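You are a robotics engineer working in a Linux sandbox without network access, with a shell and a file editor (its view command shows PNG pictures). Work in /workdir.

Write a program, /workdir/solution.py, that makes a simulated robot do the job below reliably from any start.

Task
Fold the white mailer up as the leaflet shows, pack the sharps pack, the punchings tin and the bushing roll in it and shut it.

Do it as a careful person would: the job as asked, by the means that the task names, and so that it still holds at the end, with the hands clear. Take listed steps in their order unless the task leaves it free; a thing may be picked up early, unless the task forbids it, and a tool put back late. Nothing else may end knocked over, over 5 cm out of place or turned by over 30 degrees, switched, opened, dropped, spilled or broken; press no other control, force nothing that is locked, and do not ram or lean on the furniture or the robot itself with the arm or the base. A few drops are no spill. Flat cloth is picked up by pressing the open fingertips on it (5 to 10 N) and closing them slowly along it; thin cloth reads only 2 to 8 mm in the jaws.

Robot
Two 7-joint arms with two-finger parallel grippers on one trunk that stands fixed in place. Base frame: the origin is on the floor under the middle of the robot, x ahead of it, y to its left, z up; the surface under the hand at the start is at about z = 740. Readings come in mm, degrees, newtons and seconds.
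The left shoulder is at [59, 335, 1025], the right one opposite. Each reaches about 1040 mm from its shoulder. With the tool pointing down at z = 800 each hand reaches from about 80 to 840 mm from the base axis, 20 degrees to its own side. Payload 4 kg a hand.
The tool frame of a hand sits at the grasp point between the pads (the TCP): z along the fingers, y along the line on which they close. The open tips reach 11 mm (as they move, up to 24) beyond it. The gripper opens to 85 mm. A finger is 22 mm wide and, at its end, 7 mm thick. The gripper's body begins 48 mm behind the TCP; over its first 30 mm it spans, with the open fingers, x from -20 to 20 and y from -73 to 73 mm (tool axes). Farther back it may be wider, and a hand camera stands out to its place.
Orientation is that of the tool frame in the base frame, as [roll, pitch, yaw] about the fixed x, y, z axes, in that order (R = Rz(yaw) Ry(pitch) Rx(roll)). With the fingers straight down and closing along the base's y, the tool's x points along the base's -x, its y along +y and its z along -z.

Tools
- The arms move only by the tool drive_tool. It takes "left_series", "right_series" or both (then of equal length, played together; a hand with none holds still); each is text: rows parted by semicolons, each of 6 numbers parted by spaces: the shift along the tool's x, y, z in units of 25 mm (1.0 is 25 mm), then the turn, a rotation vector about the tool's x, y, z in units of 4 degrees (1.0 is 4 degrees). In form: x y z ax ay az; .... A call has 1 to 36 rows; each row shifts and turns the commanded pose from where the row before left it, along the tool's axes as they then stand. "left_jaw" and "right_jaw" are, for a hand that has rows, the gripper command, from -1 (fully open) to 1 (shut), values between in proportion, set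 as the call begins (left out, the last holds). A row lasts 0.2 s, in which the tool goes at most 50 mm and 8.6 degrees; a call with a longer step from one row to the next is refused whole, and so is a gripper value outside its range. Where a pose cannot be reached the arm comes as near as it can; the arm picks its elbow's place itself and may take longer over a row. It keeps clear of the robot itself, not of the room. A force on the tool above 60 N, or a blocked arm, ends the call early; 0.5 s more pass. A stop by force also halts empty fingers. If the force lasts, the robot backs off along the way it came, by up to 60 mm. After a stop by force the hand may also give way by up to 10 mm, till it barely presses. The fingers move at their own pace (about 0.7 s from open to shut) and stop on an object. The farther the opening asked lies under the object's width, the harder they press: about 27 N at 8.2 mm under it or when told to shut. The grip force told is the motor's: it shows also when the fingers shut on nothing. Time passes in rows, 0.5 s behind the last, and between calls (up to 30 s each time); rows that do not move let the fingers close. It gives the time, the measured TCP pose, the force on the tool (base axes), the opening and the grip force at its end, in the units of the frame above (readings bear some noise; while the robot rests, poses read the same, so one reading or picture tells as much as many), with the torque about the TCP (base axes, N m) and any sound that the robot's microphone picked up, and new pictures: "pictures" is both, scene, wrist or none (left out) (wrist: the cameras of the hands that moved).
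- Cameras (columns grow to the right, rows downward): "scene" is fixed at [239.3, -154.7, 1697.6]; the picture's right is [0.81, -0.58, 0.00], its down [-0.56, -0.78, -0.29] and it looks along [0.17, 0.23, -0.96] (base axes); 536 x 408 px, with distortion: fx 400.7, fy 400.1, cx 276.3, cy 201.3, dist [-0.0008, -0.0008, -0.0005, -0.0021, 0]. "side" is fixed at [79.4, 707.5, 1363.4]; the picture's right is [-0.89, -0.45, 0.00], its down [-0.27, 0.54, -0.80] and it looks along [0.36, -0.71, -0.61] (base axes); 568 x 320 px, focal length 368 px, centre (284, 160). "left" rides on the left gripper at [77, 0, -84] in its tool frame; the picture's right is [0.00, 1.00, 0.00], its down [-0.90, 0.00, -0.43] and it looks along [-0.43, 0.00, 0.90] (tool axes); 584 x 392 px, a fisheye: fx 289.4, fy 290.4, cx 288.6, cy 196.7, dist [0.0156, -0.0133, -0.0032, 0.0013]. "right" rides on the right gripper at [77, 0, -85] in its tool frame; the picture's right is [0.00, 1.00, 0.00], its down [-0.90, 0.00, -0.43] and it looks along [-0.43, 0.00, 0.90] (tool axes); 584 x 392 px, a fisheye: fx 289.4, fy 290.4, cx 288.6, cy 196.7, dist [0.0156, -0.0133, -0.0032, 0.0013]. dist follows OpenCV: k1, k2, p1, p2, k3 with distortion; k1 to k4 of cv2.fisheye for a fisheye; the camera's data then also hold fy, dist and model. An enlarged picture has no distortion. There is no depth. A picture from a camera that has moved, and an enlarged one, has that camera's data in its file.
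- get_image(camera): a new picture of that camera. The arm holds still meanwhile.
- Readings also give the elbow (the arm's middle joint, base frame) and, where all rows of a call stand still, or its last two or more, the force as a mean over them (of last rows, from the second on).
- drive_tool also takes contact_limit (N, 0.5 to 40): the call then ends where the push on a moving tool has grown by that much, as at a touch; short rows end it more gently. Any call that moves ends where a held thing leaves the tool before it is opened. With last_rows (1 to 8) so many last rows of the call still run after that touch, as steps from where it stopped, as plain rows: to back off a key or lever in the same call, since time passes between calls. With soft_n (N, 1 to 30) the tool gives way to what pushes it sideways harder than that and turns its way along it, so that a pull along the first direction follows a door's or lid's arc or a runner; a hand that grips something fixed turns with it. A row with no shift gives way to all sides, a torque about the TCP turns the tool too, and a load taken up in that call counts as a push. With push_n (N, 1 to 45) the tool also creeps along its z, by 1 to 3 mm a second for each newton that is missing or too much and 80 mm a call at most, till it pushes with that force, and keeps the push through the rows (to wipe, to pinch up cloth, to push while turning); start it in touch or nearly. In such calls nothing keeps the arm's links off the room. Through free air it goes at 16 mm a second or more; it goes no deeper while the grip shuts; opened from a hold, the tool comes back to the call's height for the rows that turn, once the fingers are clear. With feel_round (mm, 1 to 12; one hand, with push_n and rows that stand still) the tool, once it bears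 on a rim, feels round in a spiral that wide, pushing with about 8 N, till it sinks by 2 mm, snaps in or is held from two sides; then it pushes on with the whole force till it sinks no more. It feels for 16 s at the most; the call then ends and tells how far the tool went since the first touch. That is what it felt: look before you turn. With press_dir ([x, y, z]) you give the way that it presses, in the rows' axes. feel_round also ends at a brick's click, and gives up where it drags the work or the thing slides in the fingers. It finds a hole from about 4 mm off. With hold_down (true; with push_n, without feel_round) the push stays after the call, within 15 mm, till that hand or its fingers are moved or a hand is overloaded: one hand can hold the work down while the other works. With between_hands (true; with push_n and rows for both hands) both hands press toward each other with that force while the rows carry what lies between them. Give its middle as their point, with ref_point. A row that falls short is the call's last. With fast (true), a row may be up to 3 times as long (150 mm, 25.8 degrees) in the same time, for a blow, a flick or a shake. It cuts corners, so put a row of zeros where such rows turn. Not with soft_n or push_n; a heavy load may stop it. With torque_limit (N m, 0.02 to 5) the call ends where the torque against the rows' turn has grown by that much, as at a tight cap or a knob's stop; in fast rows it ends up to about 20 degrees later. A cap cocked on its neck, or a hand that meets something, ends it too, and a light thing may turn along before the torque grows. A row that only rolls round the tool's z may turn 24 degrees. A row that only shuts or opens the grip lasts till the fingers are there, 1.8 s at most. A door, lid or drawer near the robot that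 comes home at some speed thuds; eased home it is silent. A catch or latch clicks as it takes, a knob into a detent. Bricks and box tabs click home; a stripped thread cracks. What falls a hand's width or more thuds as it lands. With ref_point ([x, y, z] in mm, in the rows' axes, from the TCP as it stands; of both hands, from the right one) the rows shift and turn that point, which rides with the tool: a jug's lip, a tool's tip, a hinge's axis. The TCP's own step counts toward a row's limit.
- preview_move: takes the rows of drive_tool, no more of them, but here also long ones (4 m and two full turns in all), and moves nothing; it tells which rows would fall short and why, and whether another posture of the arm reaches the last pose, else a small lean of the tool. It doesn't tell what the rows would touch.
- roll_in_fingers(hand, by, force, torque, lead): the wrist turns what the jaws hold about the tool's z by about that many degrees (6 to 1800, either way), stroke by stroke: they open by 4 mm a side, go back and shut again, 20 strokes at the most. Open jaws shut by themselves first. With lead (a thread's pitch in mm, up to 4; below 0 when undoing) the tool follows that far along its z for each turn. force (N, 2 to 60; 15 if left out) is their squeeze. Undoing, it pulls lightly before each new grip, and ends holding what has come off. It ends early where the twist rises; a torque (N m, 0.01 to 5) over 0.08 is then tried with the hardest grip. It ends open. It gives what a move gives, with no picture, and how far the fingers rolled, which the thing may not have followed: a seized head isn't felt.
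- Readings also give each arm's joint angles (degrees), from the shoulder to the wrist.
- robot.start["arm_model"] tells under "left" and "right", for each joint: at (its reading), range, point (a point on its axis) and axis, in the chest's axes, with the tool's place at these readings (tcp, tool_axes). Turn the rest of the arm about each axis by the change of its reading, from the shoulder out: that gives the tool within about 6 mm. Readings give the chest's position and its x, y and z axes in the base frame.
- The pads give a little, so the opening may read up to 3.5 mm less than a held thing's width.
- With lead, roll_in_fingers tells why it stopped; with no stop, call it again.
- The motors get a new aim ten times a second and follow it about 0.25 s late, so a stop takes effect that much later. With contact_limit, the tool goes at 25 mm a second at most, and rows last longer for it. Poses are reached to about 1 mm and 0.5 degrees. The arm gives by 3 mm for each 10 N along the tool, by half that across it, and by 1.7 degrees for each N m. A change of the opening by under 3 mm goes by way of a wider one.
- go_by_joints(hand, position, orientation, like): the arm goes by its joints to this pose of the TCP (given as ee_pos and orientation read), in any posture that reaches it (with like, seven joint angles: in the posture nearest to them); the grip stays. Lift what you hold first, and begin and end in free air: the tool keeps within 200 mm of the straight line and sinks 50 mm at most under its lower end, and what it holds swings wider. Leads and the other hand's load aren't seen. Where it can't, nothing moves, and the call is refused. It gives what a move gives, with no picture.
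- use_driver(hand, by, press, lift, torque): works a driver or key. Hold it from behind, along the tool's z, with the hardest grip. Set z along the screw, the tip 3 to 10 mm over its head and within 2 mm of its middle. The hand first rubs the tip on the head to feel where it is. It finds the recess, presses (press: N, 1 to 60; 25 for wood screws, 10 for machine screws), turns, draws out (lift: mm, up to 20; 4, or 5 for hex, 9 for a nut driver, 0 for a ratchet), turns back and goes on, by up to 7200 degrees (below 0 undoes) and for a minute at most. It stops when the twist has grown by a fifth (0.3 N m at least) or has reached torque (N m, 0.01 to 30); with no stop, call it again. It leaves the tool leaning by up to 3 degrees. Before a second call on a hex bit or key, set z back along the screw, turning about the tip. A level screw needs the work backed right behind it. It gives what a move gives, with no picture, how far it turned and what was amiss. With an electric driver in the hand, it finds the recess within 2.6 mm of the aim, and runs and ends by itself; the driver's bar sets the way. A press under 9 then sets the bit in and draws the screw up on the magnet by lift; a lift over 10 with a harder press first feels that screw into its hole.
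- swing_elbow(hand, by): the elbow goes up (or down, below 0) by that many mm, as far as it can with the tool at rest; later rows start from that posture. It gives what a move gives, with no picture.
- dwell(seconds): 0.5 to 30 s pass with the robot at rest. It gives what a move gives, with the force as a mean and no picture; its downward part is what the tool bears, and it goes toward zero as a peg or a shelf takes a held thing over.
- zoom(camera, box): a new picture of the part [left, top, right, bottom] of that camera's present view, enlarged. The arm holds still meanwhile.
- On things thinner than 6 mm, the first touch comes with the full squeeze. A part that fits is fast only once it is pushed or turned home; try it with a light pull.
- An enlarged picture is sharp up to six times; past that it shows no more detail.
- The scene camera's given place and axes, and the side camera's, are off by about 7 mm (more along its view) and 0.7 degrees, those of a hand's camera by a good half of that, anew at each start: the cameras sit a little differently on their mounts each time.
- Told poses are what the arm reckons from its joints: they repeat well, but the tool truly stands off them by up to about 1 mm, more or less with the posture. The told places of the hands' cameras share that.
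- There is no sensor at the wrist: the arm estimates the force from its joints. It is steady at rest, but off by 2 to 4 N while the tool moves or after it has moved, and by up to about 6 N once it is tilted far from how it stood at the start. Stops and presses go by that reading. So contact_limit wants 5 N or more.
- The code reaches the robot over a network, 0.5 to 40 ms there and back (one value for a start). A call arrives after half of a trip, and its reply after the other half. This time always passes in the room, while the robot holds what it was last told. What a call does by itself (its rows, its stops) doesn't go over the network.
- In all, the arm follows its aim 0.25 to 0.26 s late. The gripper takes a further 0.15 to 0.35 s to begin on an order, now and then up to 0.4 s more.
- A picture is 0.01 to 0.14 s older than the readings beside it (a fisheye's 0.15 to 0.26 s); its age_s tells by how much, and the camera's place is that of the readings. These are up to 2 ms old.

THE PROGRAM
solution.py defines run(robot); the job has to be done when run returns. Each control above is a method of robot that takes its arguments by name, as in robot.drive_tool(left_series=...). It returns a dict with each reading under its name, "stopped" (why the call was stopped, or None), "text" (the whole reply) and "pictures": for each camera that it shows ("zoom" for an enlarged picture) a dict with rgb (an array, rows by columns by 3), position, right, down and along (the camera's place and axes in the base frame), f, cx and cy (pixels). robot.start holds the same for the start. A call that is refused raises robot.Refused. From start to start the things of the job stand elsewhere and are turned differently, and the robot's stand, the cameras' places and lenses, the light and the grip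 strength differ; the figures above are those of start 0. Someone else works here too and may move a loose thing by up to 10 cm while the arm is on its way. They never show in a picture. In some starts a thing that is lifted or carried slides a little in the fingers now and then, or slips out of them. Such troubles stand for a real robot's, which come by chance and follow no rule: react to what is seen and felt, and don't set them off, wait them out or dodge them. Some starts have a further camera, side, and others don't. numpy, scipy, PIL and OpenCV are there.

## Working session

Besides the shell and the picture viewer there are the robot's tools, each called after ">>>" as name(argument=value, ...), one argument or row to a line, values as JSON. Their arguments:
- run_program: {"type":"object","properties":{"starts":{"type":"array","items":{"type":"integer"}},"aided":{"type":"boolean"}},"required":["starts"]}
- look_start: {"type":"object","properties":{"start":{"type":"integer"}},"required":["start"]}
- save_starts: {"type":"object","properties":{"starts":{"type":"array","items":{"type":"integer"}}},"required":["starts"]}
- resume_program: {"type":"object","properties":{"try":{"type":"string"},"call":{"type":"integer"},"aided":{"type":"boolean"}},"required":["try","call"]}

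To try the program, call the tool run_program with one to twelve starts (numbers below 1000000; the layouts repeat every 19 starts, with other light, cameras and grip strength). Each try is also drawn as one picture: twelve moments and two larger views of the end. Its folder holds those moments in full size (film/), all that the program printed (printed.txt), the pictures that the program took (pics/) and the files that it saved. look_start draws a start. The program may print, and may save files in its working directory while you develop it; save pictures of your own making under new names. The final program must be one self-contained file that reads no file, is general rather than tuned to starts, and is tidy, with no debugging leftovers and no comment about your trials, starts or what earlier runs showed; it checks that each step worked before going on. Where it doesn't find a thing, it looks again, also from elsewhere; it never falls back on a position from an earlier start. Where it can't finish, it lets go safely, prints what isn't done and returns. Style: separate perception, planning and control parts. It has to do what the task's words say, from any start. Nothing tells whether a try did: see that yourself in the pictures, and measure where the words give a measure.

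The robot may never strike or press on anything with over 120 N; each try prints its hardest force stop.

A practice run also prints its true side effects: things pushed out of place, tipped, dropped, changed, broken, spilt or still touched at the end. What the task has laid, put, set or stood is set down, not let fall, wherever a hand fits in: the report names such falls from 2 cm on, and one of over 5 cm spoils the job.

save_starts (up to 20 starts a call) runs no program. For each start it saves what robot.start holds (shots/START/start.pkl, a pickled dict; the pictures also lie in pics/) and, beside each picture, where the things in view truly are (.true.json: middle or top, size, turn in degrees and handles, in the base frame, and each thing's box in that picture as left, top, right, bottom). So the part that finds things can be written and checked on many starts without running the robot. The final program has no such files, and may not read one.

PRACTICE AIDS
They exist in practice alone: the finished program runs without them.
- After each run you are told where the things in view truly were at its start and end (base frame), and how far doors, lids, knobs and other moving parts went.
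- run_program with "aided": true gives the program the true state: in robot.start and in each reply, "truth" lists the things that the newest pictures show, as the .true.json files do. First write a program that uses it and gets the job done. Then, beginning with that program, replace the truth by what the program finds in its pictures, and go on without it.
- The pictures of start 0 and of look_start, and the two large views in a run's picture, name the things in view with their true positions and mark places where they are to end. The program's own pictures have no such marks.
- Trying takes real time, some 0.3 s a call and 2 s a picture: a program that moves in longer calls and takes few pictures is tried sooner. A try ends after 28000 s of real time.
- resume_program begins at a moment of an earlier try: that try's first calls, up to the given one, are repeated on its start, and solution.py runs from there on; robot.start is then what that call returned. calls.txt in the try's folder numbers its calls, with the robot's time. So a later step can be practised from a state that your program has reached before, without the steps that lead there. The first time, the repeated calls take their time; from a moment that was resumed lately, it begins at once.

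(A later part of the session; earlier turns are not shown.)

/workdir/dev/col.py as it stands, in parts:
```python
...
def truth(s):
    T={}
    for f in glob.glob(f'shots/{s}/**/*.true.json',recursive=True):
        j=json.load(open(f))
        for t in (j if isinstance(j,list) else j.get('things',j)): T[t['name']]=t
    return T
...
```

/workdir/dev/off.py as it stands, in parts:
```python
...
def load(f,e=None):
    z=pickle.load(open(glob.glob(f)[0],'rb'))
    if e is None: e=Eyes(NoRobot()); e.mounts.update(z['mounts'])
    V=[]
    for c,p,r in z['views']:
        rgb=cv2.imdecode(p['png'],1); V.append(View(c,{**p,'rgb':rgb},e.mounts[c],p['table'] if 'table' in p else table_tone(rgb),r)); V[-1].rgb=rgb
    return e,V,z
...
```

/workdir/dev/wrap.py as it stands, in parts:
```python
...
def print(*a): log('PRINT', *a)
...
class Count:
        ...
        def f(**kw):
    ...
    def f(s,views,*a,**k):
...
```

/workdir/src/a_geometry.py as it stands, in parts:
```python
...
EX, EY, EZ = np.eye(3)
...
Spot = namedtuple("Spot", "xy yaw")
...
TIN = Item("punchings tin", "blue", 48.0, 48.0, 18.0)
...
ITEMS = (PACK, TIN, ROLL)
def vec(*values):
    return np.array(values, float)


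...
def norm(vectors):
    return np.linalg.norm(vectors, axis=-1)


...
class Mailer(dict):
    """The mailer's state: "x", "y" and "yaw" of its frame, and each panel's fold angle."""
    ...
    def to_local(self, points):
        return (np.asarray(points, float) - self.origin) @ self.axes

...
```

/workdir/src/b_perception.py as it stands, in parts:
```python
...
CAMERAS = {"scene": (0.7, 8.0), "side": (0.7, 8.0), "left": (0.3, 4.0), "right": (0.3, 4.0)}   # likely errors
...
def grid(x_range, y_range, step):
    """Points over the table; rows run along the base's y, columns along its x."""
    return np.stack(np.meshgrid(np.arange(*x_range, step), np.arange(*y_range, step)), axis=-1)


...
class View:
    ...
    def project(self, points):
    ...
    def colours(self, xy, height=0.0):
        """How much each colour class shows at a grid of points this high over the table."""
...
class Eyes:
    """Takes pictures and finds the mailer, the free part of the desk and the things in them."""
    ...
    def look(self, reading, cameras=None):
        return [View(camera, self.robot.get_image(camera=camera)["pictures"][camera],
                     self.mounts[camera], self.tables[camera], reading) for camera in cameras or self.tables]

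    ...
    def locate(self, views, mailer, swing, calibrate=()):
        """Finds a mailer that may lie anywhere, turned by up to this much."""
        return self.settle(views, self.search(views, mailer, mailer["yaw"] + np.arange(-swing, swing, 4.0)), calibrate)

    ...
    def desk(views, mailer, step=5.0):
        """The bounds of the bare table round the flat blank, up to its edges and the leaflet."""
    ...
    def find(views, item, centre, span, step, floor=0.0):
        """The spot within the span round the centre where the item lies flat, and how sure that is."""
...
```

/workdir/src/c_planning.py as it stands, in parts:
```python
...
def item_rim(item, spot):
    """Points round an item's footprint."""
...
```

```bash
cd /workdir && cat src/d_control.py
```

```text
# ---------------------------------------------------------------------------------------------
# Control
# ---------------------------------------------------------------------------------------------


class Trouble(Exception):
    """A step did not work."""


class Slipped(Trouble):
    """What the fingers held has left them."""


def interpolate(paths, step):
    """Splits the hands' paths into equally many rows of at most this length and 8 degrees."""
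    rows = {hand: [] for hand in paths}
    for k in range(1, max(len(path) for path in paths.values())):
        legs = {}
        for hand, path in paths.items():
            a, b = path[min(k - 1, len(path) - 1)], path[min(k, len(path) - 1)]
            legs[hand] = a, b.position - a.position, rotvec_of(a.axes.T @ b.axes)
        count = int(np.ceil(max(max(norm(shift) / step, norm(swing) / 8, 1) for _, shift, swing in legs.values())))
        for hand, (a, shift, swing) in legs.items():
            rows[hand] += [Pose(a.position + t * shift, a.axes @ turn(t * swing))
                           for t in np.arange(1, count + 1) / count]
    return rows


def series_text(poses):
    rows = [(*(a.axes.T @ (b.position - a.position) / 25), *(rotvec_of(a.axes.T @ b.axes) / 4))
            for a, b in zip(poses, poses[1:])]
    return ";".join(" ".join(f"{value:.5f}" for value in row) for row in rows)


class Hands:
    """Moves the arms through absolute poses and keeps track of what they were last told."""

    STIFFNESS = vec(1.5, 1.5, 2.6)                    # N/mm at the fingertips
    POSTURE = [-10, 30, -40, 85, 18, 72, 55]          # elbow up, wrist in the middle of its range

    def __init__(self, robot):
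        self.robot, self.reading = robot, robot.start
        self.aim = {hand: self.pose(hand) for hand in SIDES}
        self.opening = {hand: self.width(hand) for hand in SIDES}
        self.trail = {hand: [] for hand in SIDES}     # the way back to where the hand was last clear
        self.pressing = {}                            # the pose from which a hand began to press
        self.clicked = False

    def pose(self, hand):
        axes = Rotation.from_euler("xyz", self.reading[f"{hand}_orientation"], degrees=True).as_matrix()
        return Pose(vec(*self.reading[f"{hand}_ee_pos"]), axes)

    def force(self, hand):
        return vec(*self.reading[f"{hand}_contact_force"])

    def width(self, hand):
        return self.reading[f"{hand}_width"]

    def note(self, reading):
        self.reading = reading
        self.clicked |= "click" in reading["text"]

    def take_posture(self, hand, pose):
        orientation = Rotation.from_matrix(pose.axes).as_euler("xyz", degrees=True)
        self.note(self.robot.go_by_joints(hand=hand, position=pose.position.tolist(),
                                          orientation=orientation.tolist(), like=self.POSTURE))
        self.aim[hand] = self.pose(hand)
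        self.mark_clear(hand)

    def mark_clear(self, *hands):
        """These hands are free to rise: they need never back out farther than to here."""
        self.trail.update({hand: [] for hand in hands})

    def move(self, hand, path, opening=None, **options):
        return self.move_together({hand: path}, {} if opening is None else {hand: opening}, **options)

    def move_together(self, paths, openings=None, step=40.0, touch=None, carrying=False):
        """Follows the paths at `step` mm a row. With `touch` (N) it ends at a touch and gives True."""
        self.opening.update(openings or {})
        rows = interpolate({hand: [self.aim[hand], *path] for hand, path in paths.items()}, step)
        while any(rows.values()):
            order = {f"{hand}_series": series_text([self.aim[hand], *poses[:36]]) for hand, poses in rows.items()}
            for hand, opening in (openings or {}).items():
                order[f"{hand}_jaw"] = float(np.clip(1 - opening / 42.5, -1, 1))
            if touch:
                order["contact_limit"] = touch
            self.note(self.robot.drive_tool(**order))
            text = self.reading["text"]
            stopped = self.reading["stopped"] or text.partition("out of reach")[2].partition("\n")[0]
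            row = re.search(r"row (\d+)", stopped)
            done = min(int(row.group(1)) if row else 36, *(len(poses) for poses in rows.values()))
            for hand, poses in rows.items():
                self.trail[hand] += [(self.opening[hand], pose) for pose in [self.aim[hand], *poses[:done - 1]]]
                self.aim[hand], rows[hand] = poses[done - 1], poses[done:]
            if not stopped:
                continue
            wanted, self.aim = self.aim, {hand: self.pose(hand) for hand in SIDES}
            if "held thing" in stopped:
                if carrying:
                    raise Slipped("it slipped out of the fingers")
                self.move_together({hand: [pose] for hand, pose in wanted.items()}, openings, step=10)
            elif touch and self.reading["stopped"]:
                return True
            else:
                raise Trouble(f"an arm could not go on ({stopped.strip(', ')})")
        return False

    def grip(self, hand, opening):
        """Sets the jaws, waits for them and gives the opening that they reach."""
        self.move(hand, [self.aim[hand]] * 2, opening)
        return self.width(hand)

    def wait(self, seconds):
        self.note(self.robot.dwell(seconds=seconds))

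    def press(self, hand, push):
        """From just over a surface, bears on it with this force and stays so."""
        self.pressing[hand], free = self.aim[hand], self.force(hand)
        self.move(hand, [raised(self.aim[hand], push[2] / self.STIFFNESS[2] - HOVER)], step=6)
        for _ in range(3):
            excess = self.force(hand) - free + push
            if np.all(np.abs(excess) < (1.5, 1.5, 4)):
                break
            self.move(hand, [shifted(self.aim[hand], np.clip(excess / self.STIFFNESS, -8, 8))], step=6)
        if self.force(hand)[2] - free[2] < -0.4 * push[2]:
            raise Trouble("the pressing finger found nothing under it")

    def lift_off(self, *hands):
        paths = {hand: [self.pressing.pop(hand)] for hand in hands if hand in self.pressing}
        if paths:
            self.move_together(paths, step=8)

    def back_out(self, hand):
        """Goes back the way that the hand came, with the jaws as they were on it."""
        self.pressing.pop(hand, None)
        for opening, stretch in groupby(self.trail[hand][::-1], key=lambda entry: entry[0]):
            self.grip(hand, opening)
            self.move(hand, [pose for _, pose in stretch])
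        self.mark_clear(hand)
```

```bash
cd /workdir && cat src/e_job.py
```

```text
# ---------------------------------------------------------------------------------------------
# The job
# ---------------------------------------------------------------------------------------------


def require(condition, complaint):
    if not condition:
        raise Trouble(complaint)


def folds(panel, low, high):
    return [{panel: angle} for angle in np.arange(low, high + 1, 3.0)]


class Job:
    """The steps of the job. Each looks at what is left to do, does it and checks it, so that a
    step that fails can simply be taken again. Between steps a hand either stands by or holds."""

    ATTEMPTS = 4

    def __init__(self, robot):
        self.robot, self.hands, self.eyes = robot, Hands(robot), Eyes(robot)
        self.mailer, self.desk, self.spots = Mailer(x=np.mean(WORKSPACE[0])), None, {}
        self.loose = set()                         # panels that are bent but not yet held fast
        self.held_at = None
        self.failures = 0                          # of the present step

    def steps(self):
        steps = [("find the mailer and the things", self.survey),
                 ("lay the blank square", self.square_up),
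                 ("fold up the front wall", self.fold_front_wall),
                 ("fold up the back wall", self.fold_back_wall)]
        for side, end in (("right", "back"), ("right", "front"), ("left", "front"), ("left", "back")):
            steps.append((f"fold in the {side} {end} ear", partial(self.fold_ear, side, end)))
        steps += [(f"roll and lock the {side} side", partial(self.fold_side, side)) for side in ("left", "right")]
        steps += [(f"fold in the {side} lid wing", partial(self.fold_wing, side)) for side in ("right", "left")]
        steps += [("fold the tuck flap", self.fold_tuck_flap)]
        steps += [(f"pack the {item.name}", partial(self.pack, item)) for item in ITEMS]
        return steps + [("shut the lid", self.shut_lid)]

    def attempt(self, what, step):
        for self.failures in range(self.ATTEMPTS):
            try:
                step()
                return True
            except (Trouble, self.robot.Refused) as trouble:
                print(f"Could not {what}: {trouble}")
                self.withdraw()
        return False

    def withdraw(self):
        """Lets go safely: each hand undoes its last moves, the holding one last, and stands by."""
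        for hand in sorted(SIDES, key=lambda hand: hand in self.hands.pressing):
            for action in (self.hands.back_out, self.stand_by) if self.desk else ():
                try:
                    action(hand)
                except (Trouble, self.robot.Refused) as trouble:
                    print(f"While the {hand} hand withdrew: {trouble}")

    def plan(self, side="right"):
        return Plan(self.mailer, side)

    # Looking

    def look(self, cameras=None):
        self.hands.wait(0.5)
        return self.eyes.look(self.hands.reading, cameras)

    def track(self, options=(), cameras=SIDES):
        """Looks how the mailer now lies and is folded; gives how far it has shifted."""
        before, views = self.mailer.origin, self.look(cameras)
        fit = self.eyes.follow(views, self.mailer, sorted(self.loose), options)
        if not fit.sound:
            views = self.look()
            found = self.eyes.locate(views, self.mailer, 60).mailer
            fit = self.eyes.follow(views, found, sorted(self.loose), options)
            require(fit.sound, "the mailer does not look as it should")
        self.mailer = fit.mailer
        return norm(self.mailer.origin - before)

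    def expect(self, angles):
        self.mailer.update(angles)
        self.loose.update(angles)

    def measure(self, panel, expected, low, high):
        """The angle at which a panel has come to rest."""
        self.expect({panel: expected})
        self.track(folds(panel, low, high))
        return self.mailer[panel]

    def survey(self):
        first_views = self.look()
        rough = self.eyes.locate(first_views, self.mailer, 180, CAMERAS)
        middle = rough.mailer["y"] if rough.sound else 100 * self.failures - 50
        for hand, s in SIDES.items():
            self.hands.take_posture(hand, Pose(vec(440, middle - 200 * s, 980), tool(90 * s)))
        views = self.look()
        fit = self.eyes.locate(views, rough.mailer, 180, CAMERAS)
        require(fit.sound, "no flat white blank is to be seen")
        self.mailer, self.desk = fit.mailer, self.eyes.desk(first_views + views, fit.mailer)
        for item in ITEMS:
            self.find(item, first_views + views)

    def find(self, item, views=None):
        """Looks for an item all over the desk, from one place after another."""
        for lookout in [None] + lookouts(self.mailer, self.desk):
            if lookout:
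                self.hands.move("right", [lookout])
            spot = self.eyes.find_on_desk(self.look() if lookout or not views else views, item, self.desk)
            if spot:
                self.spots[item] = spot
                return spot
        raise Trouble(f"the {item.name} is not to be seen")

    def calibrate(self):
        """Finds how the cameras sit on their mounts, from the flat blank seen from several places."""
        views = []
        for poses in zip(*(self.plan(hand).viewpoints() for hand in SIDES)):
            self.hands.move_together({hand: [pose] for hand, pose in zip(SIDES, poses)})
            views += self.look(SIDES)
        views += self.look(sorted(set(self.eyes.tables) - set(SIDES)))
        fit = self.eyes.locate(views, self.mailer, 180)
        require(fit.count > 100, "the blank is not to be seen")
        for hand in SIDES:
            own = self.eyes.settle([view for view in views if view.camera == hand], fit.mailer, [hand])
            require(own.sound, "the blank does not look as it should")
        self.mailer = self.eyes.settle(views, fit.mailer, ["scene", "side"]).mailer
        return views

    # Holding

    def stand_by(self, *hands):
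        square = self.mailer.but({"yaw": SQUARE_YAW})
        self.hands.lift_off(*hands)
        self.hands.mark_clear(*hands)
        self.hands.move_together({hand: Plan(square, hand).way_to_standby(self.hands.aim[hand]) for hand in hands})
        self.hands.mark_clear(*hands)

    def lower(self, hand, pose, **options):
        require(not self.hands.move(hand, [pose], touch=12, **options), "the hand met something on its way down")

    def hold(self, side, place):
        """The other hand presses the mailer to the table for the work on this side."""
        hand = other(side)
        if hand not in self.hands.pressing or self.held_at != place:
            if self.hands.pressing:
                self.stand_by(*self.hands.pressing)
            pose, opening, _ = self.plan(side).hold(place)
            self.hands.move(hand, [raised(pose, 80)], opening)
            self.track()
            pose, _, push = self.plan(side).hold(place)
            self.hands.move(hand, [raised(pose, 65)])
            self.lower(hand, pose)
            self.hands.press(hand, push)
            self.held_at = place

    # Laying out

    def square_up(self):
        """Slides the blank to where both hands can work on it, after clearing its way."""
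        if self.failures:
            self.survey()
        goal = work_place(self.mailer, self.desk, self.spots)
        route = blank_route(self.mailer, goal, self.desk)
        for item in ITEMS:
            if working_room(route, item, self.spots[item]) < 0:
                self.set_aside(item, parking_spot(item, route, self.desk, self.spots))
        self.slide_blank(goal, cage_corners(route))
        views = self.calibrate()
        self.stand_by(*SIDES)
        require(norm(self.mailer.origin - goal.origin) < 10 and abs(wrap(self.mailer["yaw"] - SQUARE_YAW)) < 5,
                "it did not follow the fingers")
        for item in ITEMS:
            require(working_room([self.mailer], item, self.find(item, views)) > -8, f"the {item.name} is in the way")
        self.stand_by("right")

    def slide_blank(self, goal, corners):
        def cage(states, *gap_and_height):
            return {hand: [cage_pose(state, hand, corners[hand], *gap_and_height) for state in states] for hand in SIDES}

        self.hands.move_together(cage([self.mailer], 10, 80), dict.fromkeys(SIDES, 0))
        require(self.track() < 25, "it has been moved")
        route = blank_route(self.mailer, goal, self.desk)
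        self.hands.move_together(cage(route[:1], 10, 10))
        self.hands.move_together(cage(route[:1], 10), step=6)
        self.hands.move_together(cage(route, 1.5), step=10)
        self.hands.move_together(cage(route[-1:], 7, 2), step=6)
        self.hands.move_together(cage(route[-1:], 7, 60))
        self.hands.mark_clear(*SIDES)
        self.mailer = route[-1].but({"yaw": SQUARE_YAW})

    def set_aside(self, item, spot):
        plan = self.plan()
        place = plan.local(spot)
        self.pick_up(item, place.yaw)
        self.hands.move("right", [raised(self.hands.aim["right"], 35), plan.grasp(place, 40, item.width)], carrying=True)
        self.set_down(item, plan, place, 0)
        self.spots[item] = spot

    # Folding

    def lift_edge(self, side, paths):
        """`paths` makes a plan's way there, stroke and way off for a given push."""
        self.hands.move(side, paths(self.plan(side))[0][:1], 0)
        self.track(cameras=[side])
        way_there, stroke, way_off = paths(self.plan(side))
        self.hands.move(side, way_there)
        self.hands.move(side, stroke, step=6)
        self.hands.move(side, way_off, step=12)
        self.hands.mark_clear(side)

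    def fold_front_wall(self):
        self.hold("right", "behind the front wall")
        if self.mailer["front wall"] < 18:
            self.lift_edge("right", partial(Plan.front_lift, push=11 + self.failures))
            require(self.measure("front wall", 30, 0, 60) > 18, "its edge slipped off the finger")
        way_in, way_out = self.plan().front_overfold(155 + 2 * self.failures)
        self.hands.move("right", way_in[:1], 0)
        self.hands.move("right", way_in[1:], step=15)
        self.hands.wait(8)
        self.hands.move("right", way_out)
        self.stand_by("right")
        self.expect({"left front ear": -12, "right front ear": -12})
        require(self.measure("front wall", 88, 0, 120) > 80, "it sprang back")

    def fold_back_wall(self):
        if self.mailer["back wall"] < 15 and self.mailer["right lid wing"] < 25:
            self.hold("right", "on the lid")
            self.hands.move("right", [raised(self.plan().wing_lift(0)[0][0], 40)])
            self.lift_edge("right", partial(Plan.wing_lift, push=10 + self.failures))
            self.hands.move("right", [raised(self.hands.aim["right"], 50)])
            require(self.measure("right lid wing", 36, 0, 75) > 25, "the lid's wing slipped off the finger")
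        self.hold("right", "out of the back wall's way")
        way_in, way_out = self.plan().back_overfold(156 + self.failures)
        self.pinch("right", way_in[0], 32, 41)
        self.hands.move("right", way_in)
        self.hands.wait(8)
        self.hands.move("right", way_out)
        self.unpinch("right", 32, 56)
        self.stand_by("right")
        self.expect({"back wall": 83, "lid": -31, "right lid wing": 12, "left back ear": -14, "right back ear": -14})
        self.track([{"back wall": back, "lid": lid} for back in range(65, 100, 6) for lid in range(-50, -10, 3)],
                   ["right", "scene"])
        require(self.mailer["back wall"] > 76, "it sprang back")

    def pinch(self, hand, pose, opening, run_up):
        self.hands.move(hand, [backed(pose, run_up + 40), backed(pose, run_up)], opening)
        self.hands.move(hand, [pose], step=20)
        require(1 < self.hands.grip(hand, 0) < 6, "the jaws missed the card")

    def unpinch(self, hand, opening, distance):
        self.hands.grip(hand, opening)
        self.hands.move(hand, [backed(self.hands.aim[hand], distance)])
        self.hands.mark_clear(hand)

    def crease_flap(self, side, paths, opening, top):
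        way_there, sweep, creasing, way_off = paths(opening, top)
        self.hands.move(side, way_there, opening)
        self.hands.move(side, sweep + [creasing], step=12)
        self.hands.grip(side, Plan.crease_opening(top))
        self.hands.wait(4 + 2 * self.failures)
        self.hands.grip(side, opening)
        self.hands.move(side, way_off, step=15)
        self.stand_by(side)

    def fold_ear(self, side, end):
        self.hold(side, "on the floor")
        self.track(cameras=[side])
        self.crease_flap(side, partial(self.plan(side).ear_fold, end), 34, 157 + 4 * self.failures)
        require(self.measure(f"{side} {end} ear", 90, -45, 135) > 80, "it sprang back")

    def fold_side(self, side):
        strips = [f"{side} {strip}" for strip in ("outer wall", "wall top", "inner wall")]
        self.hold(side, "on the floor")
        if self.mailer[strips[0]] < 10:
            self.lift_edge(side, partial(Plan.shoulder_lift, push=6 + self.failures))
            require(self.measure(strips[0], 17, 0, 45) > 10, "its edge slipped off the finger")
        plan = self.plan(side)
        if self.mailer[strips[1]] < 20:
            way_there, arc, way_back = plan.side_raise()
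            roll = plan.side_roll(52)
            self.hands.move(side, way_there, 0)
            self.hands.move(side, arc, step=15)
            self.hands.move(side, way_back + roll[:1])
        else:
            roll = plan.side_regrip(52)
            self.hands.move(side, roll[:1])
        self.hands.grip(side, 52)
        self.hands.move(side, roll[1:], step=15)
        self.lock_side(side, plan)
        locked = dict(zip(strips, (90, 86, 93)))
        self.mailer.update(locked)
        self.loose -= {strips[0], f"{side} front ear", f"{side} back ear"}
        self.track([locked] + [dict(zip(strips, (outer, 57, inner))) for outer in range(35, 70, 3) for inner in (25, 37, 49)])
        require(self.mailer[strips[0]] > 80, "its tabs did not catch")

    def lock_side(self, side, plan):
        """Squeezes the double wall shut, lifting a little so that its tabs slide over the floor,
        and presses them into their slots."""
        for opening, pose in plan.side_close():
            self.hands.grip(side, opening)
            self.hands.move(side, [pose])
        width = self.hands.width(side)
        for _ in range(6):
            self.hands.move(side, [plan.astride(max(width - 6, 10), 24)])
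            self.hands.grip(side, max(width - 8, 0))
            self.hands.move(side, [plan.astride(max(width - 10, 10), 28)] * 3, 0)
            width = self.hands.width(side)
            if width < 10.7:
                break
            self.hands.grip(side, width + 1)
        self.unpinch(side, 22, 50)
        if width < 10.7:
            self.hands.grip(side, 0)
            self.hands.move(side, [plan.over_tabs()])
            self.hands.press(side, -22 * EZ)
        self.stand_by(side)

    def fold_wing(self, side):
        wing = f"{side} lid wing"
        self.hold(side, "on the floor")
        self.track(cameras=[side])
        plan = self.plan(side)
        if self.mailer[wing] < 45:
            grip = partial(plan.wing_grip, tilt=plan.lid_tilt + 4)
            self.pinch(side, grip(0), 60, 90)
            self.hands.move(side, [grip(a) for a in (*range(8, 121, 8), *range(112, 55, -8))])
            self.unpinch(side, 38, 60)
        self.crease_flap(side, plan.wing_fold, 38, 162 + 3 * self.failures)
        require(self.measure(wing, 94, 0, 135) > 88, "it sprang back")

    def fold_tuck_flap(self):
        self.hold("left", "on the floor")
        plan = self.plan("left")
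        grip = partial(plan.tuck_grip, tilt=plan.lid_tilt)
        start = self.mailer["tuck flap"]
        self.pinch("left", grip(start), 60, 80)
        self.hands.move("left", [grip(a) for a in (*np.linspace(start, 104 + 8 * self.failures, 14), *range(96, 47, -8))])
        self.unpinch("left", 38, 90)
        self.stand_by("left", "right")
        require(self.measure("tuck flap", 50, 0, 90) > 38, "it sprang back")

    # Packing

    def in_box(self, item):
        return np.all(np.abs(self.plan().local(self.spots[item]).xy) < (FLOOR_X, FLOOR_Y))

    def obstacles(self, item):
        others = {thing: spot for thing, spot in self.spots.items() if thing is not item}
        return self.plan().obstacles(self.desk, others)

    def pick_up(self, item, liked):
        """Comes down over the item, looking again on the way, and grips it."""
        height = 110
        for _ in range(6):
            grasp, opening, room = self.plan().choose_grasp(item, self.spots[item], self.obstacles(item), liked)
            require(room > 0, "the fingers have no room round it")
            self.hands.move("right", [self.plan().grasp(grasp, h, item.width) for h in (max(height, 45), height)], opening)
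            if height == GRIP_HEIGHT:
                require(abs(self.hands.grip("right", 0) - item.width) < 5, "the jaws missed it")
                return grasp
            before = self.spots[item]
            self.spots[item] = self.eyes.find_near(self.look(["right"]), item, before.xy)
            if not self.spots[item]:
                self.spots[item] = before
                self.hands.move("right", [self.plan().grasp(grasp, 110, item.width)])
                self.find(item)
                height = 110
            else:
                height = 45 if height == 110 else GRIP_HEIGHT
        raise Trouble("it is not where it seemed to be")

    def set_down(self, item, plan, place, floor):
        self.lower("right", plan.grasp(place, floor + GRIP_HEIGHT + 7, item.width), carrying=True)
        self.hands.move("right", [plan.grasp(place, floor + GRIP_HEIGHT - 0.8, item.width)], step=5, carrying=True)
        self.hands.grip("right", item.width + 6)
        self.hands.mark_clear("right")
        self.hands.move("right", [plan.grasp(place, 70, item.width)])
        self.hands.mark_clear("right")

    def pack(self, item):
        self.track()
        self.find(item)
        if not self.in_box(item):
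            choice = self.plan().choose_berth(item, self.obstacles(item))
            require(choice, "there is no room for it in the box")
            berth, goal = choice
            grasp = self.pick_up(item, berth.yaw)
            self.hands.move("right", self.plan().way_to_gate(grasp, berth.yaw, 40, item.width), carrying=True)
            self.hands.move("right", [self.plan().gate(berth.yaw, 78, item.width)], carrying=True)
            self.track()
            plan = self.plan()
            self.hands.move("right", [plan.gate(berth.yaw, 78, item.width), plan.grasp(berth, 78, item.width)], carrying=True)
            self.set_down(item, plan, berth, 2 * HALF_CARD)
            if goal is not None:
                self.hands.grip("right", 0)
                self.hands.move("right", plan.push(item, berth, goal), step=12)
                self.hands.move("right", [raised(self.hands.aim["right"], 70)])
                self.hands.mark_clear("right")
            expected = self.mailer.to_base([*(berth.xy if goal is None else goal), 0])[:2]
            spot = self.eyes.find_near(self.look(), item, expected)
            self.stand_by("right")
            require(spot, "it is not to be seen in the box")
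            self.spots[item] = spot
        require(self.in_box(item), "it lies outside the box")

    # Shutting

    def shut_lid(self):
        self.hold("right", "on the far side wall")
        self.track()
        way_there, stroke, pat = self.plan().lid_close(46)
        self.hands.move("right", way_there, 46)
        self.hands.move("right", stroke)
        self.hands.move("right", pat, step=10)
        self.stand_by("right")
        self.stand_by("left")
        shut = {"back wall": 86, "lid": 93, "tuck flap": 85}
        self.mailer.update(shut)
        self.loose = {"back wall", "lid"}
        self.track([shut] + [{"back wall": 86, "lid": lid, "tuck flap": 55} for lid in range(-40, 85, 3)])
        require(self.mailer["back wall"] + self.mailer["lid"] > 174, "it did not stay down")


def run(robot):
    job = Job(robot)
    steps = job.steps()
    for index, (what, step) in enumerate(steps):
        if not job.attempt(what, step):
            print("Not done:", "; ".join(what for what, _ in steps[index:]))
            return
    print("The mailer is folded, packed and shut.")
```

```bash
cd /workdir && cat dev/wrap.py dev/build.py dev/t2.py dev/off.py; ls dev; cat dev/p_lock.py dev/lg.sh dev/mv.sh
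```

```text
# ======== DEV WRAPPER ========
import pickle, time, traceback
np.set_printoptions(precision=1, suppress=True, linewidth=200)
_LOG = open('log.txt', 'w')
_print = print
def log(*a): _print(*a, file=_LOG, flush=True)
def print(*a): log('PRINT', *a)
SH = {'x':'x','y':'y','yaw':'yaw','front wall':'F','back wall':'B','lid':'lid','tuck flap':'tuck','left front ear':'LFe','left back ear':'LBe','right front ear':'RFe','right back ear':'RBe',
 'left outer wall':'Lo','left wall top':'Lt','left inner wall':'Li','right outer wall':'Ro','right wall top':'Rt','right inner wall':'Ri','left lid wing':'Lw','right lid wing':'Rw'}
class Count:
    def __init__(s, r): s._r=r; s.n=0; s.start=r.start; s.Refused=r.Refused; s.T={}; s.fresh={}; s.t=0; s.calls=open('moves.txt','w')
    def __getattr__(s, k):
        def f(**kw):
            s.n+=1; z=getattr(s._r,k)(**kw); s.t=z.get('time_s',s.t)
            if k!='get_image': s.fresh={}
            for t in z.get('truth',[]): s.T[t['name']]=t; s.fresh[t['name']]=t
            if k!='get_image':
                extra=[l for l in z['text'].split('\n') if not l.startswith(('time_s','left_','right_','chest','left joints','right joints','stops so far'))]
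                if extra and k=='drive_tool': log('  ',s.n,'!!',' | '.join(extra).replace('; the commanded pose is now the measured one','')[:200])
                m=JOB.mailer; o=[]
                for h in SIDES:
                    R=Rotation.from_euler('xyz',z[h+'_orientation'],degrees=True).as_matrix()
                    o.append('%s%s %s F%s w%.1f'%(h[0],'*' if h+'_series' in kw else ' ',m.to_local(z[h+'_ee_pos']+R@TIP),np.array(z[h+'_contact_force'])@m.axes,z[h+'_width']))
                _print(s.n,'%.0f'%s.t,k[:5],*o,file=s.calls,flush=True)
            return z
        return f
_vi=View.__init__
def _init(s,camera,picture,mount,table,reading):
    _vi(s,camera,picture,mount,table,reading); s.raw=(camera,{**s.lens,'table':table,'png':cv2.imencode('.png',picture['rgb'])[1]},{k:v for k,v in reading.items() if k not in('pictures','truth')})
View.__init__=_init
def true_state(T):
    t={k:T['white mailer '+k]['now'] for k in SH if 'white mailer '+k in T}
    if 'white mailer' in T: m=T['white mailer']; t.update(x=m['centre'][0],y=m['centre'][1],yaw=m['yaw'])
    return t
def spy(name):
    g=getattr(Eyes,name)
    def f(s,views,*a,**k):
        mounts={c:m.copy() for c,m in s.mounts.items()}; r=g(s,views,*a,**k)
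        plain=[dict(x) if isinstance(x,Mailer) else tuple(x) if isinstance(x,tuple) else x for x in a]
        if OPT.get('save',1): pickle.dump(dict(views=[v.raw for v in views],mounts=mounts,args=plain,kw=k,truth=dict(ROB.T),fresh=list(ROB.fresh),step=STEP),open('p%04d_%s_%s.pkl'%(ROB.n,name,a[0].name[:2] if isinstance(a[0],Item) else ''),'wb'))
        if isinstance(r,Fit):
            t=true_state(ROB.fresh); m=r.mailer
            e={k:wrap(m[k]-v) if k=='yaw' else m[k]-v for k,v in t.items()}
            show=[k for k in SH if k not in('x','y','yaw') and (abs(e.get(k,0))>4 or abs(m[k]-OLD.get(k,0))>4)]; OLD.update({k:m[k] for k in show})
            log('  ',ROB.n,name[:3],'%.2f/%d'%r[1:],vec(m['x'],m['y'],m['yaw']),'e',vec(*[e.get(k,np.nan) for k in('x','y','yaw')]) if t else '',*['%s=%.0f'%(SH[k],m[k])+('(%.0f)'%t[k] if k in t else '') for k in show])
            bad={k:t[k] for k in e if abs(e[k])>(6 if k in('x','y') else 3 if k=='yaw' else 12)}
            if OPT.get('fix') and name=='follow' and (bad or not r.sound):
                log('   OVERRIDE',[SH[k] for k in bad]); r=Fit(m.but(t if set(bad)&{'x','y','yaw'} else bad),1.,999)
        else:
            t=ROB.T.get(a[0].name); log('  ',ROB.n,name,a[0].name,r and (r.xy,round(r.yaw)),'score %.2f'%SCORE[0],*(['e',r.xy-t['centre'][:2] if r else t['centre'],t.get('tilt')] if t else []))
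        return r
    setattr(Eyes,name,f)
_find=Eyes.find; SCORE=[0]; OLD={}
def _f(*a,**k):
    r=_find(*a,**k); SCORE[0]=r[1]; return r
Eyes.find=staticmethod(_f)
for _n in ('follow','settle','find_near','find_on_desk'): spy(_n)
def _plain(x):
    if isinstance(x,Mailer): return ('@M',dict(x))
    if isinstance(x,tuple) and hasattr(x,'_fields'): return ('@N',type(x).__name__,[_plain(v) for v in x])
    if isinstance(x,dict): return ('@D',[(_plain(k),_plain(v)) for k,v in x.items()])
    if isinstance(x,(list,tuple)): return type(x)(_plain(v) for v in x)
    return x
def _back(x):
    if isinstance(x,tuple) and x and isinstance(x[0],str):
        if x[0]=='@M': return Mailer(x[1])
        if x[0]=='@N':
            v=globals()[x[1]](*[_back(v) for v in x[2]]); return next(i for i in ITEMS if i.name==v.name) if x[1]=='Item' else v
        if x[0]=='@D': return {_back(k):_back(v) for k,v in x[1]}
    if isinstance(x,(list,tuple)): return type(x)(_back(v) for v in x)
    return x
def run(robot):
    global ROB,JOB,STEP
    ROB=Count(robot); first=0
    if OPT.get('from'): ROB.start={**robot.start,'pictures':{}}; z=_back(pickle.load(open(OPT['from'],'rb'))); ROB.start={**z['hands']['reading'],'pictures':{}}
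    JOB=job=Job(ROB); parts=dict(job=job,hands=job.hands,eyes=job.eyes)
    if OPT.get('from'):
        ROB.n=z['n']; ROB.T=z['T']; first=z['next']
        for k,o in parts.items(): o.__dict__.update(z[k])
        if not job.eyes.tables: job.eyes.tables={c:vec(.15,.28,4.95) for c in CAMERAS}
    for i,(STEP,step) in list(enumerate(job.steps()))[first:OPT.get('to',99)+1]:
        t=time.process_time(); log('==',i,STEP)
        try: ok=job.attempt(STEP,step)
        except Exception: log(traceback.format_exc()); _print('crash'); return
        log('   ->',ok,'n',ROB.n,'t%.0f cpu%.0f'%(ROB.t,time.process_time()-t))
        if not ok: _print('Not done:',STEP); return
        pickle.dump(_plain(dict(n=ROB.n,T=ROB.T,next=i+1,**{k:{a:v for a,v in o.__dict__.items() if a not in('robot','hands','eyes')} for k,o in parts.items()})),open('s%d.pkl'%i,'wb'))
# usage: build.py final | [fix=1] [to=N] [from=RUN:STEP] [tries=N]
import sys,glob,pickle
src='\n\n\n'.join(open(f).read().strip() for f in sorted(glob.glob('/workdir/src/*.py')))+'\n'
if sys.argv[1:]!=['final']:
    o=dict(a.split('=') for a in sys.argv[1:]); o={k:int(v) if v.isdigit() else v for k,v in o.items()}
    if 'from' in o:
        d,st=o['from'].split(':'); o['from']=fn=glob.glob(f'/workdir/runs/{d}*/s{st}.pkl')[0]; print('resume',fn.split('/')[3],'call',dict(pickle.load(open(fn,'rb'))[1])['n'])
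    src+=open('/workdir/dev/wrap.py').read()+f'OPT={o!r}\n'
    if 'tries' in o: src+=f'Job.ATTEMPTS={o["tries"]}\n'
    if 'patch' in o: src+=open('/workdir/dev/'+o['patch']).read()
open('/workdir/solution.py','w').write(src)
exec(open('/workdir/dev/off.py').read()); sys.path.insert(0,'dev'); from col import truth
o=[]
for s in range(19):
    st=pickle.load(open(f'shots/{s}/start.pkl','rb')); T=truth(s)
    class R:
        start=st
        def get_image(s,camera): return st
    e=Eyes(R()); V=e.look(st); f=e.locate(V,Mailer(x=500),180,CAMERAS); d=e.desk(V,f.mailer); low,high=vec(d.near-30,d.right),vec(d.far+30,d.left+10); r=[f.support]
    for it in ITEMS:
        p,q=e.find(V,it,(low+high)/2,(high-low)/2,2.5); r+=[norm(p.xy-T[it.name]['centre'][:2]),q]
        c=vec(*T[it.name]['centre']); u=heading(T[it.name]['yaw'])*(it.length-it.width+2)/2
        for v in V: v.capsules.append((c-u+5*EZ,c+u+5*EZ,45)); v.capsules.append((c-u+25*EZ,c+u+25*EZ,45))
        r.append(e.find(V,it,(low+high)/2,(high-low)/2,2.5)[1])
        for v in V: del v.capsules[-2:]
    o.append(r)
np.set_printoptions(precision=2); print(np.min(o,0)); print(np.max(o,0))
import glob,pickle,sys,time
exec('\n'.join(open(f).read() for f in sorted(glob.glob('/workdir/src/*.py'))))
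np.set_printoptions(precision=1,suppress=True,linewidth=200)
SH = {'x':'x','y':'y','yaw':'yaw','front wall':'F','back wall':'B','lid':'lid','tuck flap':'tuck','left front ear':'LFe','left back ear':'LBe','right front ear':'RFe','right back ear':'RBe',
 'left outer wall':'Lo','left wall top':'Lt','left inner wall':'Li','right outer wall':'Ro','right wall top':'Rt','right inner wall':'Ri','left lid wing':'Lw','right lid wing':'Rw'}
def true_state(T):
    t={k:T['white mailer '+k]['now'] for k in SH if 'white mailer '+k in T}
    if 'white mailer' in T: m=T['white mailer']; t.update(x=m['centre'][0],y=m['centre'][1],yaw=m['yaw'])
    return Mailer(t)
class NoRobot: start={'pictures':{}}
def load(f,e=None):
    z=pickle.load(open(glob.glob(f)[0],'rb'))
    if e is None: e=Eyes(NoRobot()); e.mounts.update(z['mounts'])
    V=[]
    for c,p,r in z['views']:
        rgb=cv2.imdecode(p['png'],1); V.append(View(c,{**p,'rgb':rgb},e.mounts[c],p['table'] if 'table' in p else table_tone(rgb),r)); V[-1].rgb=rgb
    return e,V,z
def draw(v,m,k=2,crop=True):
    im=cv2.resize(v.rgb,None,fx=k,fy=k,interpolation=cv2.INTER_CUBIC)[...,::-1].copy(); ed=expected_edges(v,m)
    if not len(ed.point): return im
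    c=edge_contrast(v,ed,vec(-1,-.5,0,.5,1))[0].max(1); P=(v.project(ed.point)+.5)*k-.5
    for p,q in zip(P,c): cv2.circle(im,tuple(np.int32(p*16)),20,(0,160,0) if q>.13 else (0,0,255),-1,cv2.LINE_AA,4)
    return im
exec(open('/workdir/dev/fine.py').read())
ba.py
blank.png
build.py
cmd_back.pkl
cmd_earsL.pkl
cmd_earsR.pkl
cmd_front.pkl
cmd_home.pkl
cmd_liftL.pkl
cmd_rollL.pkl
cmd_wing.pkl
col.py
dry.py
e1.py
fine.py
geo.py
last.sh
leaf.png
lg.sh
lib0.py
m0.png
m1.png
mock.py
mont.py
mv.sh
off.py
ortho.py
ov.py
p_all.py
p_lock.py
real.py
sim.py
snap_back.pkl
snap_earsL.pkl
snap_earsR.pkl
snap_front.pkl
snap_home.pkl
snap_liftL.pkl
snap_rollL.pkl
snap_wing.pkl
st.py
t1.py
t2.py
v.png
wrap.py
_mt=Hands.move_together
def _m(s,paths,*a,**k):
    r=_mt(s,paths,*a,**k)
    if any(f.name=='lock_side' for f in traceback.extract_stack()[-5:]):
        h=list(paths)[0]
        if s.opening[h]<24:
            ROB.get_image(camera=other(h)); o,t,i=[ROB.T['white mailer '+h+k]['now'] for k in (' outer wall',' wall top',' inner wall')]; d=lambda a:vec(cos(a),sin(a)); p=s.pose(h); m=JOB.mailer
            log(' ',o,t,i,'tab',vec(93.2,1.4)+58*d(o)+6.9*d(o+t)+57.4*d(o+t+i),m.to_local(p.position+p.axes@TIP)[::2],(s.force(h)@m.axes)[::2],'w%.0f/%.1f g%.0f'%(s.opening[h],s.width(h),s.reading[h+'_gripper_force']))
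    return r
Hands.move_together=_m
# compact log: lg.sh RUN [fromstep]
sed -n "/^== ${2:-0} /,\$p" /workdir/runs/$1/log.txt | grep -v -- '-> True' | sed -E 's/ +/ /g; s/^ ([0-9]+) (fol|loc|set) ([^ ]+) \[[^]]*\]/\1 \3/; s/stopped in row ([0-9]+) \((.)[a-z]+ hand\): the held thing left the tool/held \2\1/; s/array//; s/\[ /[/g' | cut -c1-170
# mv.sh RUN from to hand(l|r)
awk -v a=$2 -v b=$3 '$1>=a && $1<=b && $3!="dwell"' /workdir/runs/$1/moves.txt | sed -E 's/ +/ /g; s/\[ /[/g' | if [ $4 = l ]; then sed -E 's/ [0-9]+ drive//; s/ r.? ?\[.*//'; else sed -E 's/ [0-9]+ drive l.* w[0-9.]+ r/ r/'; fi
```

```bash
cd /workdir && cat > dev/t3.py <<'EOF'
exec(open('/workdir/dev/off.py').read()); sys.path.insert(0,'dev'); from col import truth
tiles=[]
for s in range(19):
    st=pickle.load(open(f'shots/{s}/start.pkl','rb')); T=truth(s)
    class R:
        start=st
        def get_image(s,camera): return st
    e=Eyes(R()); V=e.look(st); f=e.locate(V,Mailer(x=500),180,CAMERAS); d=e.desk(V,f.mailer); low,high=vec(d.near-30,d.right),vec(d.far+30,d.left+10)
    it=TIN
    c=vec(*T[it.name]['centre'])
    for v in V: v.capsules.append((c+5*EZ,c+25*EZ,45))
    p,q=e.find(V,it,(low+high)/2,(high-low)/2,2.5)
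    near=min((norm(p.xy-t['centre'][:2]),n) for n,t in T.items() if 'centre' in t)
    print(s,'%.2f'%q,p.xy,f.mailer.to_local([*p.xy,0])[:2],'%.0f %s'%near,len(V))
EOF
python dev/t3.py
```

```text
0 0.48 [425.  -92.5] [219.17 130.37] 3 punchings tin 4
1 0.40 [ 445. -130.] [280.5  -21.48] 6 punchings tin 4
2 0.41 [ 582.5 -160. ] [337.27 -44.66] 8 punchings tin 4
3 0.44 [ 425. -135.] [280.56  95.93] 3 punchings tin 4
4 0.46 [575.   47.5] [213.9  175.76] 1 punchings tin 4
5 0.46 [ 470. -175.] [ 249.97 -214.26] 4 punchings tin 4
6 0.58 [ 337.5 -212.5] [ 211.32 -132.73] 2 punchings tin 4
7 0.39 [720. 380.] [-160.94  397.77] 211 white mailer tuck flap 4
8 0.52 [ 457.5 -170. ] [248.83 159.14] 5 punchings tin 4
9 0.39 [325.  -37.5] [-200.01 -148.33] 7 punchings tin 4
10 0.59 [ 370. -190.] [ 195.8  -144.19] 1 punchings tin 4
11 0.51 [ 355. -170.] [ 217.14 -112.34] 3 punchings tin 4
12 0.52 [ 272.5 -180. ] [309.81  13.03] 5 punchings tin 4
13 0.46 [592.5   5. ] [177.86 179.61] 2 punchings tin 4
14 0.37 [ 537.5 -177.5] [361.59 116.37] 5 punchings tin 4
15 0.53 [ 387.5 -172.5] [  -6.13 -198.32] 3 punchings tin 4
16 0.46 [ 412.5 -280. ] [281.94  -5.1 ] 5 punchings tin 4
17 0.37 [ 470.  -122.5] [ 220.37 -145.63] 9 punchings tin 4
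18 0.53 [ 355.  -192.5] [319.27 -30.05] 3 punchings tin 4
```

```bash
cd /workdir && cat > dev/t3.py <<'EOF'
exec(open('/workdir/dev/off.py').read()); sys.path.insert(0,'dev'); from col import truth
tiles=[]
for s in range(19):
    st=pickle.load(open(f'shots/{s}/start.pkl','rb')); T=truth(s)
    class R:
        start=st
        def get_image(s,camera): return st
    e=Eyes(R()); V=e.look(st); f=e.locate(V,Mailer(x=500),180,CAMERAS); d=e.desk(V,f.mailer); low,high=vec(d.near-30,d.right),vec(d.far+30,d.left+10)
    o=[]
    for it in ITEMS:
        c=vec(*T[it.name]['centre']); rim=item_rim(it._replace(length=it.length+12,width=it.width+12),Spot(c[:2],T[it.name]['yaw']))
        P=np.vstack([np.insert(rim,2,z,axis=1) for z in (740,760)])
        q0=e.find(V,it,(low+high)/2,(high-low)/2,2.5)[1]
        keep=[v.tones.copy() for v in V]
        for v in V: cv2.fillConvexPoly(v.tones,cv2.convexHull(np.int32(v.project(P).round())),(0,0,0))
        p,q=e.find(V,it,(low+high)/2,(high-low)/2,2.5)
        for v,k in zip(V,keep): v.tones=k
        if p is None: o.append('%.2f none'%q0); continue
        near=min((norm(p.xy-t['centre'][:2]),n) for n,t in T.items() if 'centre' in t)
        o.append('%.2f/%.2f %s %s'%(q0,q,p.xy.round(),'%.0f %s'%near if near[0]<70 else ''))
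    print(s,*o,sep=' | ')
EOF
python dev/t3.py
```

```text
0 | 0.43/0.21 [388. 340.] 5 white mailer left inner wall | 0.50/0.26 [ 542. -132.] 35 sharps pack | 0.81/0.00 [712. 442.] 
1 | 0.58/0.26 [412. 345.] 10 white mailer left inner wall | 0.53/0.34 [ 742. -112.] 23 sharps pack | 0.86 none
2 | 0.45/0.15 [538. -18.] 9 white mailer right inner wall | 0.46/0.29 [642. 172.]  | 0.83/0.00 [522. 398.] 
3 | 0.47/0.23 [378. 348.] 4 white mailer left inner wall | 0.49/0.28 [545. -98.] 30 sharps pack | 0.76/0.00 [ 192. -100.] 
4 | 0.50/0.22 [410. -18.]  | 0.48/0.44 [ 362. -298.]  | 0.83/0.00 [198.  68.] 
5 | 0.56/0.21 [608.  -8.]  | 0.47/0.30 [ 695. -198.] 26 sharps pack | 0.77/0.00 [418. 345.] 61 white mailer left wall top
6 | 0.48/0.25 [418. 208.] 10 white mailer left inner wall | 0.55/0.30 [ 440. -288.] 27 sharps pack | 0.83 none
7 | 0.57/0.18 [418. -62.] 17 white mailer right inner wall | 0.54/0.39 [720. 380.]  | 0.82/0.00 [225.  98.] 
8 | 0.62/0.24 [402. 298.] 9 white mailer left inner wall | 0.53/0.28 [ 608. -202.] 24 sharps pack | 0.83/0.00 [238. 248.] 
9 | 0.52/0.24 [288. 112.]  | 0.52/0.31 [440. -90.] 28 sharps pack | 0.80 none
10 | 0.56/0.26 [450. 218.] 8 white mailer left inner wall | 0.56/0.30 [ 692. -225.] 29 sharps pack | 0.85 none
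11 | 0.58/0.20 [ 455. -115.]  | 0.48/0.30 [ 548. -180.] 31 sharps pack | 0.80/0.00 [545. 248.] 24 white mailer left lid wing
12 | 0.55/0.18 [298. -72.]  | 0.48/0.31 [ 488. -220.] 31 sharps pack | 0.85 none
13 | 0.54/0.16 [432. -78.] 13 white mailer right inner wall | 0.48/0.37 [242. 182.]  | 0.86/0.00 [235. 102.] 
14 | 0.54/0.14 [400. -28.] 12 white mailer right inner wall | 0.44/0.29 [280. 225.] 68 white mailer front wall | 0.87 none
15 | 0.41/0.24 [312.  95.]  | 0.49/0.25 [ 715. -240.] 26 sharps pack | 0.80 none
16 | 0.47/0.23 [ 415. -190.] 10 white mailer right inner wall | 0.51/0.28 [ 495. -258.] 36 sharps pack | 0.82/0.00 [358. 298.] 
17 | 0.59/0.25 [578. -25.] 4 white mailer right inner wall | 0.54/0.32 [ 688. -185.] 23 sharps pack | 0.86 none
18 | 0.49/0.13 [365. -65.] 10 white mailer right inner wall | 0.45/0.35 [245. 188.]  | 0.82 none
```

```bash
cd /workdir && cat > dev/t4.py <<'EOF'
exec(open('/workdir/dev/off.py').read()); sys.path.insert(0,'dev'); from col import truth
rows=[]
for s,xy in ((4,None),(15,None),(14,None),(4,(362,-298)),(7,(720,380)),(13,(242,182)),(1,(742,-112))):
    st=pickle.load(open(f'shots/{s}/start.pkl','rb')); T=truth(s)
    class R:
        start=st
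        def get_image(s,camera): return st
    e=Eyes(R()); V=e.look(st); f=e.locate(V,Mailer(x=500),180,CAMERAS)
    c=vec(*(xy or T[TIN.name]['centre'][:2])); cells=grid(*zip(c-50,c+50),1.); P=np.insert(cells,2,756,axis=-1); r=[]
    for v in V:
        im=cv2.remap(st['pictures'][v.camera]['rgb'],np.float32(v.project(P)),None,cv2.INTER_LINEAR)[...,::-1]; k=v.colours(cells,16)
        r+=[im,np.uint8(255*np.dstack([k['blue'],k['pale'],k['table']]))]
    rows.append(np.hstack(r))
cv2.imwrite('dev/m0.png',np.vstack(rows)); print([v.camera for v in V])
EOF
python dev/t4.py
```

```text
['scene', 'right', 'left', 'side']
```

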